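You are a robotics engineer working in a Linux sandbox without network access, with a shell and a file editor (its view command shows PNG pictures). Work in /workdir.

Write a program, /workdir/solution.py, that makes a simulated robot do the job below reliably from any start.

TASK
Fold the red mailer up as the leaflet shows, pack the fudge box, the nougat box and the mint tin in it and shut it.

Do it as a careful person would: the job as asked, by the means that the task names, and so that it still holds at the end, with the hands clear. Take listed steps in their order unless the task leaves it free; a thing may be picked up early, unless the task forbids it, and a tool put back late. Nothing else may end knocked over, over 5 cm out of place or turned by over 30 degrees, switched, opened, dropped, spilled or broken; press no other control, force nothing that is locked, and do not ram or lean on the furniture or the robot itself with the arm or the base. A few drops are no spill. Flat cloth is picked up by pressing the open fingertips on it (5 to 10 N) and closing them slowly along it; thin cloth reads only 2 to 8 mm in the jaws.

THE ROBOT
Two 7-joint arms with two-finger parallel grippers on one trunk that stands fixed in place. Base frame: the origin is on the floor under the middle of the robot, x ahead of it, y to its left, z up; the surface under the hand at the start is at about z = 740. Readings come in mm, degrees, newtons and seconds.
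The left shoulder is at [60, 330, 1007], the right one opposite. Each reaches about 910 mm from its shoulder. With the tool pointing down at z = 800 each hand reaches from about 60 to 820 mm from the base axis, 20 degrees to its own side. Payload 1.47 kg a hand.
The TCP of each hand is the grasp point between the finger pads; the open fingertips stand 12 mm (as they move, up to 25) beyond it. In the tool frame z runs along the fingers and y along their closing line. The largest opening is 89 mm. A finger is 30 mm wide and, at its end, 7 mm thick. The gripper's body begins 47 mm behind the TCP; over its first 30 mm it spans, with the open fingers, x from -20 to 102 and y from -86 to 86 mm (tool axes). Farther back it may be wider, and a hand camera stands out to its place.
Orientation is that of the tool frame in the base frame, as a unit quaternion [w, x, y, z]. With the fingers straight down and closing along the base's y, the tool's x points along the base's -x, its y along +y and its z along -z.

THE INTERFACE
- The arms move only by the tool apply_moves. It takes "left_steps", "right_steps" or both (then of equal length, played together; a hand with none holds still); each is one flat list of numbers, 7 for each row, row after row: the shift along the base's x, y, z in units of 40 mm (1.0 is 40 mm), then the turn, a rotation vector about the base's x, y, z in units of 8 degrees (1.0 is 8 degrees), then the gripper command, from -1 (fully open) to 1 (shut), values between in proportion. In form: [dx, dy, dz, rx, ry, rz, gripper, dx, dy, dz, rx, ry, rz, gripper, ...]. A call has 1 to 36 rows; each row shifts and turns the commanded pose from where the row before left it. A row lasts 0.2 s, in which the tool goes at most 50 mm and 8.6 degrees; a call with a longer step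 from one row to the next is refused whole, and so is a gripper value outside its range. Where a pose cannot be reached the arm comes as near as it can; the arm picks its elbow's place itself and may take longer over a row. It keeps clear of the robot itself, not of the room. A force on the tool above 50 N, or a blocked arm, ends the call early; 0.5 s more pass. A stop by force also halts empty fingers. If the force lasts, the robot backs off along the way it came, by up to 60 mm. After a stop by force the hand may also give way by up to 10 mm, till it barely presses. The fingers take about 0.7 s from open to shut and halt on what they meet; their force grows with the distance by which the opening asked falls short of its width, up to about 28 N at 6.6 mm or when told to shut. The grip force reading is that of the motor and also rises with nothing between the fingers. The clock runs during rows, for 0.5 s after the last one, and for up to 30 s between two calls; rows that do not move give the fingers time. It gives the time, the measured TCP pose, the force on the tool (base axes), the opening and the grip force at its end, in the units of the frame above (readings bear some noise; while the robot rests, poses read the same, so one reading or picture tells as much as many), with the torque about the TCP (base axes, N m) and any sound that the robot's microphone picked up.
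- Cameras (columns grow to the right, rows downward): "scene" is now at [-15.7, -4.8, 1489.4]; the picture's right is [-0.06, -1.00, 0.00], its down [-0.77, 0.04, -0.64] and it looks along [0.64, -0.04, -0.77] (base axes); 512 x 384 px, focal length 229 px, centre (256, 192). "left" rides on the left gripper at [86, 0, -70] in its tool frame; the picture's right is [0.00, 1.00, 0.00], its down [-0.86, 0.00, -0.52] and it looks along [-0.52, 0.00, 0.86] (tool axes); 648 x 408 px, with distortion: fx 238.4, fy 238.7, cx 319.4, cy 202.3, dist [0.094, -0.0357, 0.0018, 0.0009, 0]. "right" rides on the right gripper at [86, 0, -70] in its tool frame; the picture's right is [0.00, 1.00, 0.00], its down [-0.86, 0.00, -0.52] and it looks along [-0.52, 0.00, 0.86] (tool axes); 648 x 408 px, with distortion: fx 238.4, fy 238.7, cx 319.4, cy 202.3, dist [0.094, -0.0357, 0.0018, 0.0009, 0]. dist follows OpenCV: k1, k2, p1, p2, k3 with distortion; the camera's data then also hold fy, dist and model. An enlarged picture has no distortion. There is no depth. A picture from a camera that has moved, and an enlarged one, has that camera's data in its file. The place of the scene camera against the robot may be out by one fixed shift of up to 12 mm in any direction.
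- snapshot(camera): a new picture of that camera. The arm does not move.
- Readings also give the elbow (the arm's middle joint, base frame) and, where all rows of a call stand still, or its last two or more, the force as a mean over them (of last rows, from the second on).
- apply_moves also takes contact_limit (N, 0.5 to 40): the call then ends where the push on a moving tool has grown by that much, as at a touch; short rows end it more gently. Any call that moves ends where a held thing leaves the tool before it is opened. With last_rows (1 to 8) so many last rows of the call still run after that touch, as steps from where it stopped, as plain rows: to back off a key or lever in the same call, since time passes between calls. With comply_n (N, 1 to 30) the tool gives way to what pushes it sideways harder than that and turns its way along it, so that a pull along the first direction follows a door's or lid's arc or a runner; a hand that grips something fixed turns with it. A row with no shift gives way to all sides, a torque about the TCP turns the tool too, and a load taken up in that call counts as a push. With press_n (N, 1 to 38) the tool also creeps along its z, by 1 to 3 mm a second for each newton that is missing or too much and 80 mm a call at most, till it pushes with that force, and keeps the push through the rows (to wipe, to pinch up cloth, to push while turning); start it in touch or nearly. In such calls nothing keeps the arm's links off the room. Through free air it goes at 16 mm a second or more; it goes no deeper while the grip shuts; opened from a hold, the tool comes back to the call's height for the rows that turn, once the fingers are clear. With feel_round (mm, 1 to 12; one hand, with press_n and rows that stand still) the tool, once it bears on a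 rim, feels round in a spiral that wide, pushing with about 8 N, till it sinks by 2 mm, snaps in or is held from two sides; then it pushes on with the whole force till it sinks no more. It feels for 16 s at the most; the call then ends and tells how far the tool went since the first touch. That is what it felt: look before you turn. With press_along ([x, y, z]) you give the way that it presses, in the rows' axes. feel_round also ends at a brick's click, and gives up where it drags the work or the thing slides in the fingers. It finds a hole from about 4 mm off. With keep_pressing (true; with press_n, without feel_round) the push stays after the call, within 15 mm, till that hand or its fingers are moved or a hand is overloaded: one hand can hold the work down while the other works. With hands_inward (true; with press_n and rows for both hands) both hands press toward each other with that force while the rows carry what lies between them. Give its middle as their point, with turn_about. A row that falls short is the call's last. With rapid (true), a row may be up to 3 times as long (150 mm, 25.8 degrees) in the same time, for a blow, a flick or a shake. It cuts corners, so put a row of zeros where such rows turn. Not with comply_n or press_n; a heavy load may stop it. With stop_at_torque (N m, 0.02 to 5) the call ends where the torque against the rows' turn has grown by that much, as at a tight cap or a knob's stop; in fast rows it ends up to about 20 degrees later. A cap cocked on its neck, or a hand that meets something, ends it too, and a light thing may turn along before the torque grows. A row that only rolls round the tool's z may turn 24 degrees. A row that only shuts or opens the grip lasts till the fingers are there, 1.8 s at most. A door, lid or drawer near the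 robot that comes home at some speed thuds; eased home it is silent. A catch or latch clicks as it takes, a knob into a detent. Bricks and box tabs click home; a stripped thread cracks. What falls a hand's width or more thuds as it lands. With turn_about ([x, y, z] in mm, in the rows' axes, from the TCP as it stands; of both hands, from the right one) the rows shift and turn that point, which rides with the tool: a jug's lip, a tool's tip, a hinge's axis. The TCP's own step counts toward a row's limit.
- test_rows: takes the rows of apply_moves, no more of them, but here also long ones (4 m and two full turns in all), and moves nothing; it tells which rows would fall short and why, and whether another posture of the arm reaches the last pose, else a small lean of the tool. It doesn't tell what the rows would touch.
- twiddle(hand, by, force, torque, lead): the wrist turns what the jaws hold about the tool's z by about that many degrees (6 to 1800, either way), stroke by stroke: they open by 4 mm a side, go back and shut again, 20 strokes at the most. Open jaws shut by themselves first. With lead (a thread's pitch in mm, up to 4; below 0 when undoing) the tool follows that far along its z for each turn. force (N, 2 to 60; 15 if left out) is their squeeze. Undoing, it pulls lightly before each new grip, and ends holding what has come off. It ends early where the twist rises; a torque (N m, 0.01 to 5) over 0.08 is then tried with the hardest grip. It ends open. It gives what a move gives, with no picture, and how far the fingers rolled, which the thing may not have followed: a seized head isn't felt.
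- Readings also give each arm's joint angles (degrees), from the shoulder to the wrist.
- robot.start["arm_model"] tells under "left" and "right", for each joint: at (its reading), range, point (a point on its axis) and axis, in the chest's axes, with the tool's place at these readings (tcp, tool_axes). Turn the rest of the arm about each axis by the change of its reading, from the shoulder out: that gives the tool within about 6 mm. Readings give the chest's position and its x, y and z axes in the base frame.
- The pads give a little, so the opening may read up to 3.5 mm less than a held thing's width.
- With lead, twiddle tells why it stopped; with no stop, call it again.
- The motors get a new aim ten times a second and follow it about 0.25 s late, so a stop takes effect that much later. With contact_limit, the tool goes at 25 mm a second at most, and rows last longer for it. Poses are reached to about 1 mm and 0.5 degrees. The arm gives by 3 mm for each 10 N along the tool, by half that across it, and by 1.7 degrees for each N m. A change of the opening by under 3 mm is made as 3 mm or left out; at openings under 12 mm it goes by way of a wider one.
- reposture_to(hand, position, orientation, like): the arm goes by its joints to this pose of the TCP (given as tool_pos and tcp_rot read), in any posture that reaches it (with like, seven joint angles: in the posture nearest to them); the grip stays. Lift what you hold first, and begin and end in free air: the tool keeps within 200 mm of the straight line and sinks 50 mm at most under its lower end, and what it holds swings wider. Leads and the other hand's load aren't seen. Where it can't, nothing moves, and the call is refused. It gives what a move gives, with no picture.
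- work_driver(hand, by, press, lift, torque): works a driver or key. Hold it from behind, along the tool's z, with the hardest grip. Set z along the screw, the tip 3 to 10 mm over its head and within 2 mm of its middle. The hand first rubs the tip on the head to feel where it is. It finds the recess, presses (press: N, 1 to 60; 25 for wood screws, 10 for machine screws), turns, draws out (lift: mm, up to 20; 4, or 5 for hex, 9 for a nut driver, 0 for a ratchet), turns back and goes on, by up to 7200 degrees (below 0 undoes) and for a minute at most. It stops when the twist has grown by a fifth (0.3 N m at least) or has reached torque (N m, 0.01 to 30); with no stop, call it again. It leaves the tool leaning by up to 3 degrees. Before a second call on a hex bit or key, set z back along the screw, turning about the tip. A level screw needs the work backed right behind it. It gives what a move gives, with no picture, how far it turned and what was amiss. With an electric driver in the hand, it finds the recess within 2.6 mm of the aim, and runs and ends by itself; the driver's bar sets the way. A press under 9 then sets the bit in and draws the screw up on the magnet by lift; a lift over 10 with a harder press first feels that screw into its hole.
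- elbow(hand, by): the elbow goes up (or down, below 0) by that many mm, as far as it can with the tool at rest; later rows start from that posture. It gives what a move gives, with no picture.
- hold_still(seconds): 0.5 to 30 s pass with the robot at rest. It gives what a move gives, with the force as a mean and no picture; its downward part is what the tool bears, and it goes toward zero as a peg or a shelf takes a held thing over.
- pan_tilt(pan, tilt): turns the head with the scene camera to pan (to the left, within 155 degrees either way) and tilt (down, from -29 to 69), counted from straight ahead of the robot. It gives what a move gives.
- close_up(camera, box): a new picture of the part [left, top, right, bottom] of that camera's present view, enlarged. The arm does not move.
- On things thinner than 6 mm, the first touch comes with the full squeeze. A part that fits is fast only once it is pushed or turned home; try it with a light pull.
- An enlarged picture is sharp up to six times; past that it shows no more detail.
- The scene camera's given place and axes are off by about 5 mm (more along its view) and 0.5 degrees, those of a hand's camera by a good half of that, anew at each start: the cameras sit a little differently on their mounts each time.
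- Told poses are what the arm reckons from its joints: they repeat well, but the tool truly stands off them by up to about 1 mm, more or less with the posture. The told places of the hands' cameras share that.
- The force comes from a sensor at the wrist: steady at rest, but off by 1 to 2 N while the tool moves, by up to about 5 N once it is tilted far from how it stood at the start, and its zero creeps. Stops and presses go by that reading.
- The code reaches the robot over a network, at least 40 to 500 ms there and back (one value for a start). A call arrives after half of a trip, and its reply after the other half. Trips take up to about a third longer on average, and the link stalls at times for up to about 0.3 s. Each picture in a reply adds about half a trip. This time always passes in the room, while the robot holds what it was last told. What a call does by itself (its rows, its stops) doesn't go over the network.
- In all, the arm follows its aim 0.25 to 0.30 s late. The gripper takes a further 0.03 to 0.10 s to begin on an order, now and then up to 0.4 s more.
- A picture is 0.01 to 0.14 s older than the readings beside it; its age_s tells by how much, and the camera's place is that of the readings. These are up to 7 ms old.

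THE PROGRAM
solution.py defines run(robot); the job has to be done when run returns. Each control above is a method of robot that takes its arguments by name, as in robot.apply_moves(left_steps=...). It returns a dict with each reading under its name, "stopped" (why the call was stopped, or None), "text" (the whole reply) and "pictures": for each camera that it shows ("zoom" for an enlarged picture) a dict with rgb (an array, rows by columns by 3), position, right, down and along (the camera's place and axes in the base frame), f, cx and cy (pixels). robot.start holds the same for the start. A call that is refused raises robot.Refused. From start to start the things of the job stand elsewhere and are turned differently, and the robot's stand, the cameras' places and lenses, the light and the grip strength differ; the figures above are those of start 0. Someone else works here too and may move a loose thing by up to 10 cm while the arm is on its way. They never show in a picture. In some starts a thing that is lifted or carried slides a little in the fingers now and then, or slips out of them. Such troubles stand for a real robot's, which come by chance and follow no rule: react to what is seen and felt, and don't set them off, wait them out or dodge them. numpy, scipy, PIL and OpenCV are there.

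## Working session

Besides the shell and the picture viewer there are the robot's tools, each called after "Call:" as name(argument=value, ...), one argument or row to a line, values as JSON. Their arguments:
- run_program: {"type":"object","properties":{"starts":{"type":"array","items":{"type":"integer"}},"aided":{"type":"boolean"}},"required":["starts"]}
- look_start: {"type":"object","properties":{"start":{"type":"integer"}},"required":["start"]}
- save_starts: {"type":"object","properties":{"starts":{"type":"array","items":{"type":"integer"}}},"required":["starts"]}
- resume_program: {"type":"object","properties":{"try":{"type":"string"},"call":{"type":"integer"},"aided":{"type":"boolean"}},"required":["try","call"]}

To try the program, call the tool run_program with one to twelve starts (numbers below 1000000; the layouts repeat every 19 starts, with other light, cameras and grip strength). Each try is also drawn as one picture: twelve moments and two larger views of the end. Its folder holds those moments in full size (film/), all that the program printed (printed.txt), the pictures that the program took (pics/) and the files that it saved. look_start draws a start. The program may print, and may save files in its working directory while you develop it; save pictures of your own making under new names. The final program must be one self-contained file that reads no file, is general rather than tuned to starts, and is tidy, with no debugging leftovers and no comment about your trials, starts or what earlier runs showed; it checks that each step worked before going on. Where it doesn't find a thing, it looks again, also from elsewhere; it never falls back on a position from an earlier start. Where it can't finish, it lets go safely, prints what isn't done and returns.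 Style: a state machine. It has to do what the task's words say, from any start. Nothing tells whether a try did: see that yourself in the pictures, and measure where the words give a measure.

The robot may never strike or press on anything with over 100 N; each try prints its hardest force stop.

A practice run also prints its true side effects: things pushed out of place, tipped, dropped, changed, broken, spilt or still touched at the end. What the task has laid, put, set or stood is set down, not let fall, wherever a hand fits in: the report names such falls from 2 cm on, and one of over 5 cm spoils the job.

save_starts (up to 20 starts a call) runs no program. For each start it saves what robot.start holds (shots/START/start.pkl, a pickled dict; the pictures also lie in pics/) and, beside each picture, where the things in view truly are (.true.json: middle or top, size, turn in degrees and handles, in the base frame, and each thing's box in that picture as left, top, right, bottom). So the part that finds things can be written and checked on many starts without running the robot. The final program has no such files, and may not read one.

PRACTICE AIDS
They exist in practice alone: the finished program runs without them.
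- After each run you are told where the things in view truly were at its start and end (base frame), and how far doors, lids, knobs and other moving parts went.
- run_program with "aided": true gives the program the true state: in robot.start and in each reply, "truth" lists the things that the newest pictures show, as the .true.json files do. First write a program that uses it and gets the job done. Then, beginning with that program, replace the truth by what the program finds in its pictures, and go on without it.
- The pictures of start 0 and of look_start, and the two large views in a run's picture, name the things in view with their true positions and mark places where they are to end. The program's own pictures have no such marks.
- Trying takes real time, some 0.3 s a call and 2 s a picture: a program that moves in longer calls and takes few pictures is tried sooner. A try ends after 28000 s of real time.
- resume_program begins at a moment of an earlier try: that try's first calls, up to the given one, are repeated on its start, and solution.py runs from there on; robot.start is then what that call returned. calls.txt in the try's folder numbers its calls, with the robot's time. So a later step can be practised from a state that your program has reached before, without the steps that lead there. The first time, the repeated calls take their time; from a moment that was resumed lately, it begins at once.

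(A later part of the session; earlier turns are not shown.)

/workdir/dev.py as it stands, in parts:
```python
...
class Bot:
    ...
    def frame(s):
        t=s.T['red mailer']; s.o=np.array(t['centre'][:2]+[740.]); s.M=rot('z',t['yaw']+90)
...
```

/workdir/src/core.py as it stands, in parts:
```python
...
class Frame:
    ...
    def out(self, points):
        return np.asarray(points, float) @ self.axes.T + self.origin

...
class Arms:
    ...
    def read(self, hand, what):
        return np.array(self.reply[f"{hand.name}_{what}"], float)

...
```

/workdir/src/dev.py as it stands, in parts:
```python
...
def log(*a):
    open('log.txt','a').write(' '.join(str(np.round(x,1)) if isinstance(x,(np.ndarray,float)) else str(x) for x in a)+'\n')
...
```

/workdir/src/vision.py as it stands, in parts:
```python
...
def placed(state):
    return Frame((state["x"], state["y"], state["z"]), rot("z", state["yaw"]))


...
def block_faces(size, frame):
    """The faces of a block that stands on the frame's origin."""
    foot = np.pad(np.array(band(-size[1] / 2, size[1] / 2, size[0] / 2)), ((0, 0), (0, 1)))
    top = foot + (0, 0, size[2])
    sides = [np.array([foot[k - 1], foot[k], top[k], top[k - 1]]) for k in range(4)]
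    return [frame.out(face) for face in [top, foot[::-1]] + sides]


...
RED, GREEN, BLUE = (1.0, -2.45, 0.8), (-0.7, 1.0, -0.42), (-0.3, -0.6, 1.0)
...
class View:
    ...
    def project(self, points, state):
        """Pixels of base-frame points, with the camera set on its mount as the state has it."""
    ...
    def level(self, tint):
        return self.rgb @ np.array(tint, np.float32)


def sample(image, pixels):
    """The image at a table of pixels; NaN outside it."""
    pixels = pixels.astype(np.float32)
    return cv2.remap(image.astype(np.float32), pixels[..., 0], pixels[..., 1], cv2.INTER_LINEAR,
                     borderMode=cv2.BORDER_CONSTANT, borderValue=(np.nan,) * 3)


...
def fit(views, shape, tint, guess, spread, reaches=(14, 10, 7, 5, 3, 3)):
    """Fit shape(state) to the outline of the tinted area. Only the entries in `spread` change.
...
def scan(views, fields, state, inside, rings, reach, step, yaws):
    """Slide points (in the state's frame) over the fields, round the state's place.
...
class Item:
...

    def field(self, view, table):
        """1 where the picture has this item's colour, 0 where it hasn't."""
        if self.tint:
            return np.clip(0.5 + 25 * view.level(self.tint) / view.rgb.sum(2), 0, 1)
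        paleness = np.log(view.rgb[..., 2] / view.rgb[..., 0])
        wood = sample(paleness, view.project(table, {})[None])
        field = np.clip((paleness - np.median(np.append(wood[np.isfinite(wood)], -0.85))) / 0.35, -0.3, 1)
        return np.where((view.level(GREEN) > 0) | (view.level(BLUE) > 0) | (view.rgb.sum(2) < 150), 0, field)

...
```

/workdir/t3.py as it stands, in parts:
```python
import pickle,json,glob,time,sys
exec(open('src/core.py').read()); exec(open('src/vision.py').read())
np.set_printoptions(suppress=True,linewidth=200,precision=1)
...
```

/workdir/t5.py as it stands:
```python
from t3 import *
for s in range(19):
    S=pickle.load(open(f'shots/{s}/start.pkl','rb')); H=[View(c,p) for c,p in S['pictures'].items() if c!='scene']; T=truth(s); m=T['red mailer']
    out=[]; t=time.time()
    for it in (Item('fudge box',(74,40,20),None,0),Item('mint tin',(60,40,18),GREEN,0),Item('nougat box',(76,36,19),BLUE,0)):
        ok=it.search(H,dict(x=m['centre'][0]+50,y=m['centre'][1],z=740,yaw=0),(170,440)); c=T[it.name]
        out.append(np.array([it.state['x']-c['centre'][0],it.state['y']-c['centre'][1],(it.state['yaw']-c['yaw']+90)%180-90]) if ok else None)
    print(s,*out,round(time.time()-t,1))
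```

View /workdir/pics/m.png

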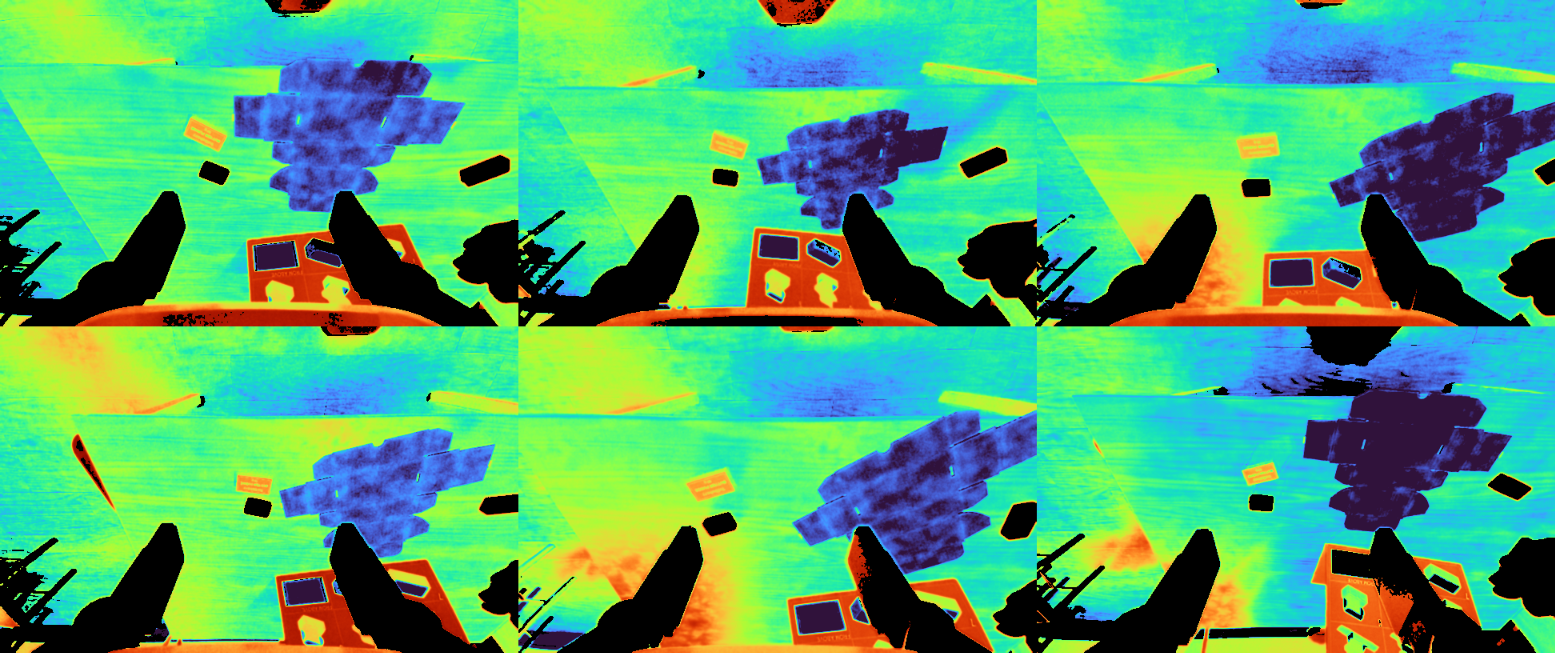

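```bash
cd /workdir && python3 - <<'EOF'
s=open('src/vision.py').read()
a=s.index('    def field(self')
s=s[:a]+'''    def field(self, view):
        """About 1 higher on this item's colour than on what may surround it."""
        if self.tint:
            return np.clip(0.5 + 25 * view.level(self.tint) / view.rgb.sum(2), 0, 1)
        paleness = np.log(view.rgb[..., 2] / view.rgb[..., 0])
        other = (view.level(GREEN) > 0) | (paleness > -0.2) | (view.rgb.sum(2) < 150)
        other = cv2.dilate(other.astype(np.uint8), np.ones((3, 3))) > 0
        wood = np.median(paleness[~other & (view.level(RED) < 0)])
        return np.where(other, 0, np.maximum(paleness - wood, -0.1) / 0.25)

    def search(self, views, around, reach):
        """Find the item within `reach` of the state `around`, which also gives the height that it stands at."""
        found = []
        for view in views:
            field = [cv2.GaussianBlur(self.field(view), (0, 0), 1)]
            state, _ = scan([view], field, around, self.inside, self.rings, reach, 7, np.arange(-90, 90, 12))
            state, score = scan([view], field, state, self.inside, self.rings, (8, 8), 2, state["yaw"] + np.arange(-9, 10, 3))
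            if score > 0.25:
                state, share = fit([view], lambda at: block_faces(self.size, placed(at)), self.contrast(view, state, placed(state)),
                                   state, {"x": 4, "y": 4, "yaw": 6}, (6, 4, 3, 3))
                found += [(min(score, 0.8) * share, state)] if share > 0.5 else []
        if found:
            self.state = max(found, key=lambda entry: entry[0])[1]
        return bool(found)

    def contrast(self, view, state, frame):
        """The tint that tells the item, standing on that frame, from what surrounds it."""
        def colour(points):
            seen = sample(view.rgb, view.project(frame.out(points), state)[None])[0]
            middle = np.nanmedian(seen / np.linalg.norm(seen, axis=1, keepdims=True), 0)
            return middle / np.linalg.norm(middle)

        return colour(self.inside) - colour(np.vstack(self.rings))
'''
open('src/vision.py','w').write(s)
EOF
python3 t5.py
```

```text
0 [ 1.7 -3.1  0.5] [-1.5 -2.   1.2] [-3.1 -4.8  0.5] 2.2
1 [-1.2  0.3 -0.2] [-1.9  1.  -0.3] [ 3.8  0.3 -0.8] 2.0
2 None None None 2.0
3 [ 0.2  2.9 -0.2] [-2.1  2.5 -0.3] [-3.3  0.7  0.3] 1.7
4 [-2.4  3.7  0.5] [-5.1  5.   0.7] [-0.3 -2.5  0.6] 2.1
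5 [ 1.7 -2.2  2.5] None [-1.2 -7.  -2.5] 2.0
6 [ 2.  -2.1 -3.9] [1.9 5.  0.8] [-0.7 -2.1 -0.6] 2.7
7 [-3.7 -1.4  0.9] [-8.   0.3 -0.7] [ 0.8 -1.2 -0.2] 2.0
8 [ 1.4 -4.2 -1.1] [-2.8 -5.2 -1.9] [0.1 0.  0.2] 2.0
9 [-3.1 -1.5  0.3] [-3.6 -0.9 -1.1] [-4.  -0.5  0.3] 2.0
10 [-1.2 -3.7  0.4] None [-2.  -6.5  0.3] 2.5
11 [ 1.6 -0.1 -1.2] [-2.  -0.  -1.6] [-4.7 -0.4  0.6] 2.1
12 [-1.1  2.1  0.5] [-2.9  2.7  0.7] [ 3.4 -1.6  0.2] 2.4
13 [-1.7 -0.8 -0.5] [-4.4 -0.1  0.4] [-0.7  1.7  0.2] 2.0
14 [ 0.9  3.1 -0.2] None [ 5.6 -4.2 -1.7] 2.4
15 [1.8 0.5 0.9] None [-4.   2.8  0.8] 2.0
16 None [ 2.9 -0.4 -1.5] [ 0.9 -2.3 -1.1] 2.3
17 None [ 1.  -2.4  0.7] [-0.6 -2.3  0. ] 2.1
18 [-4.4 -3.4  0.3] [-7.  -2.6 -0.4] [ 3.6 -3.6  1.1] 2.3
```

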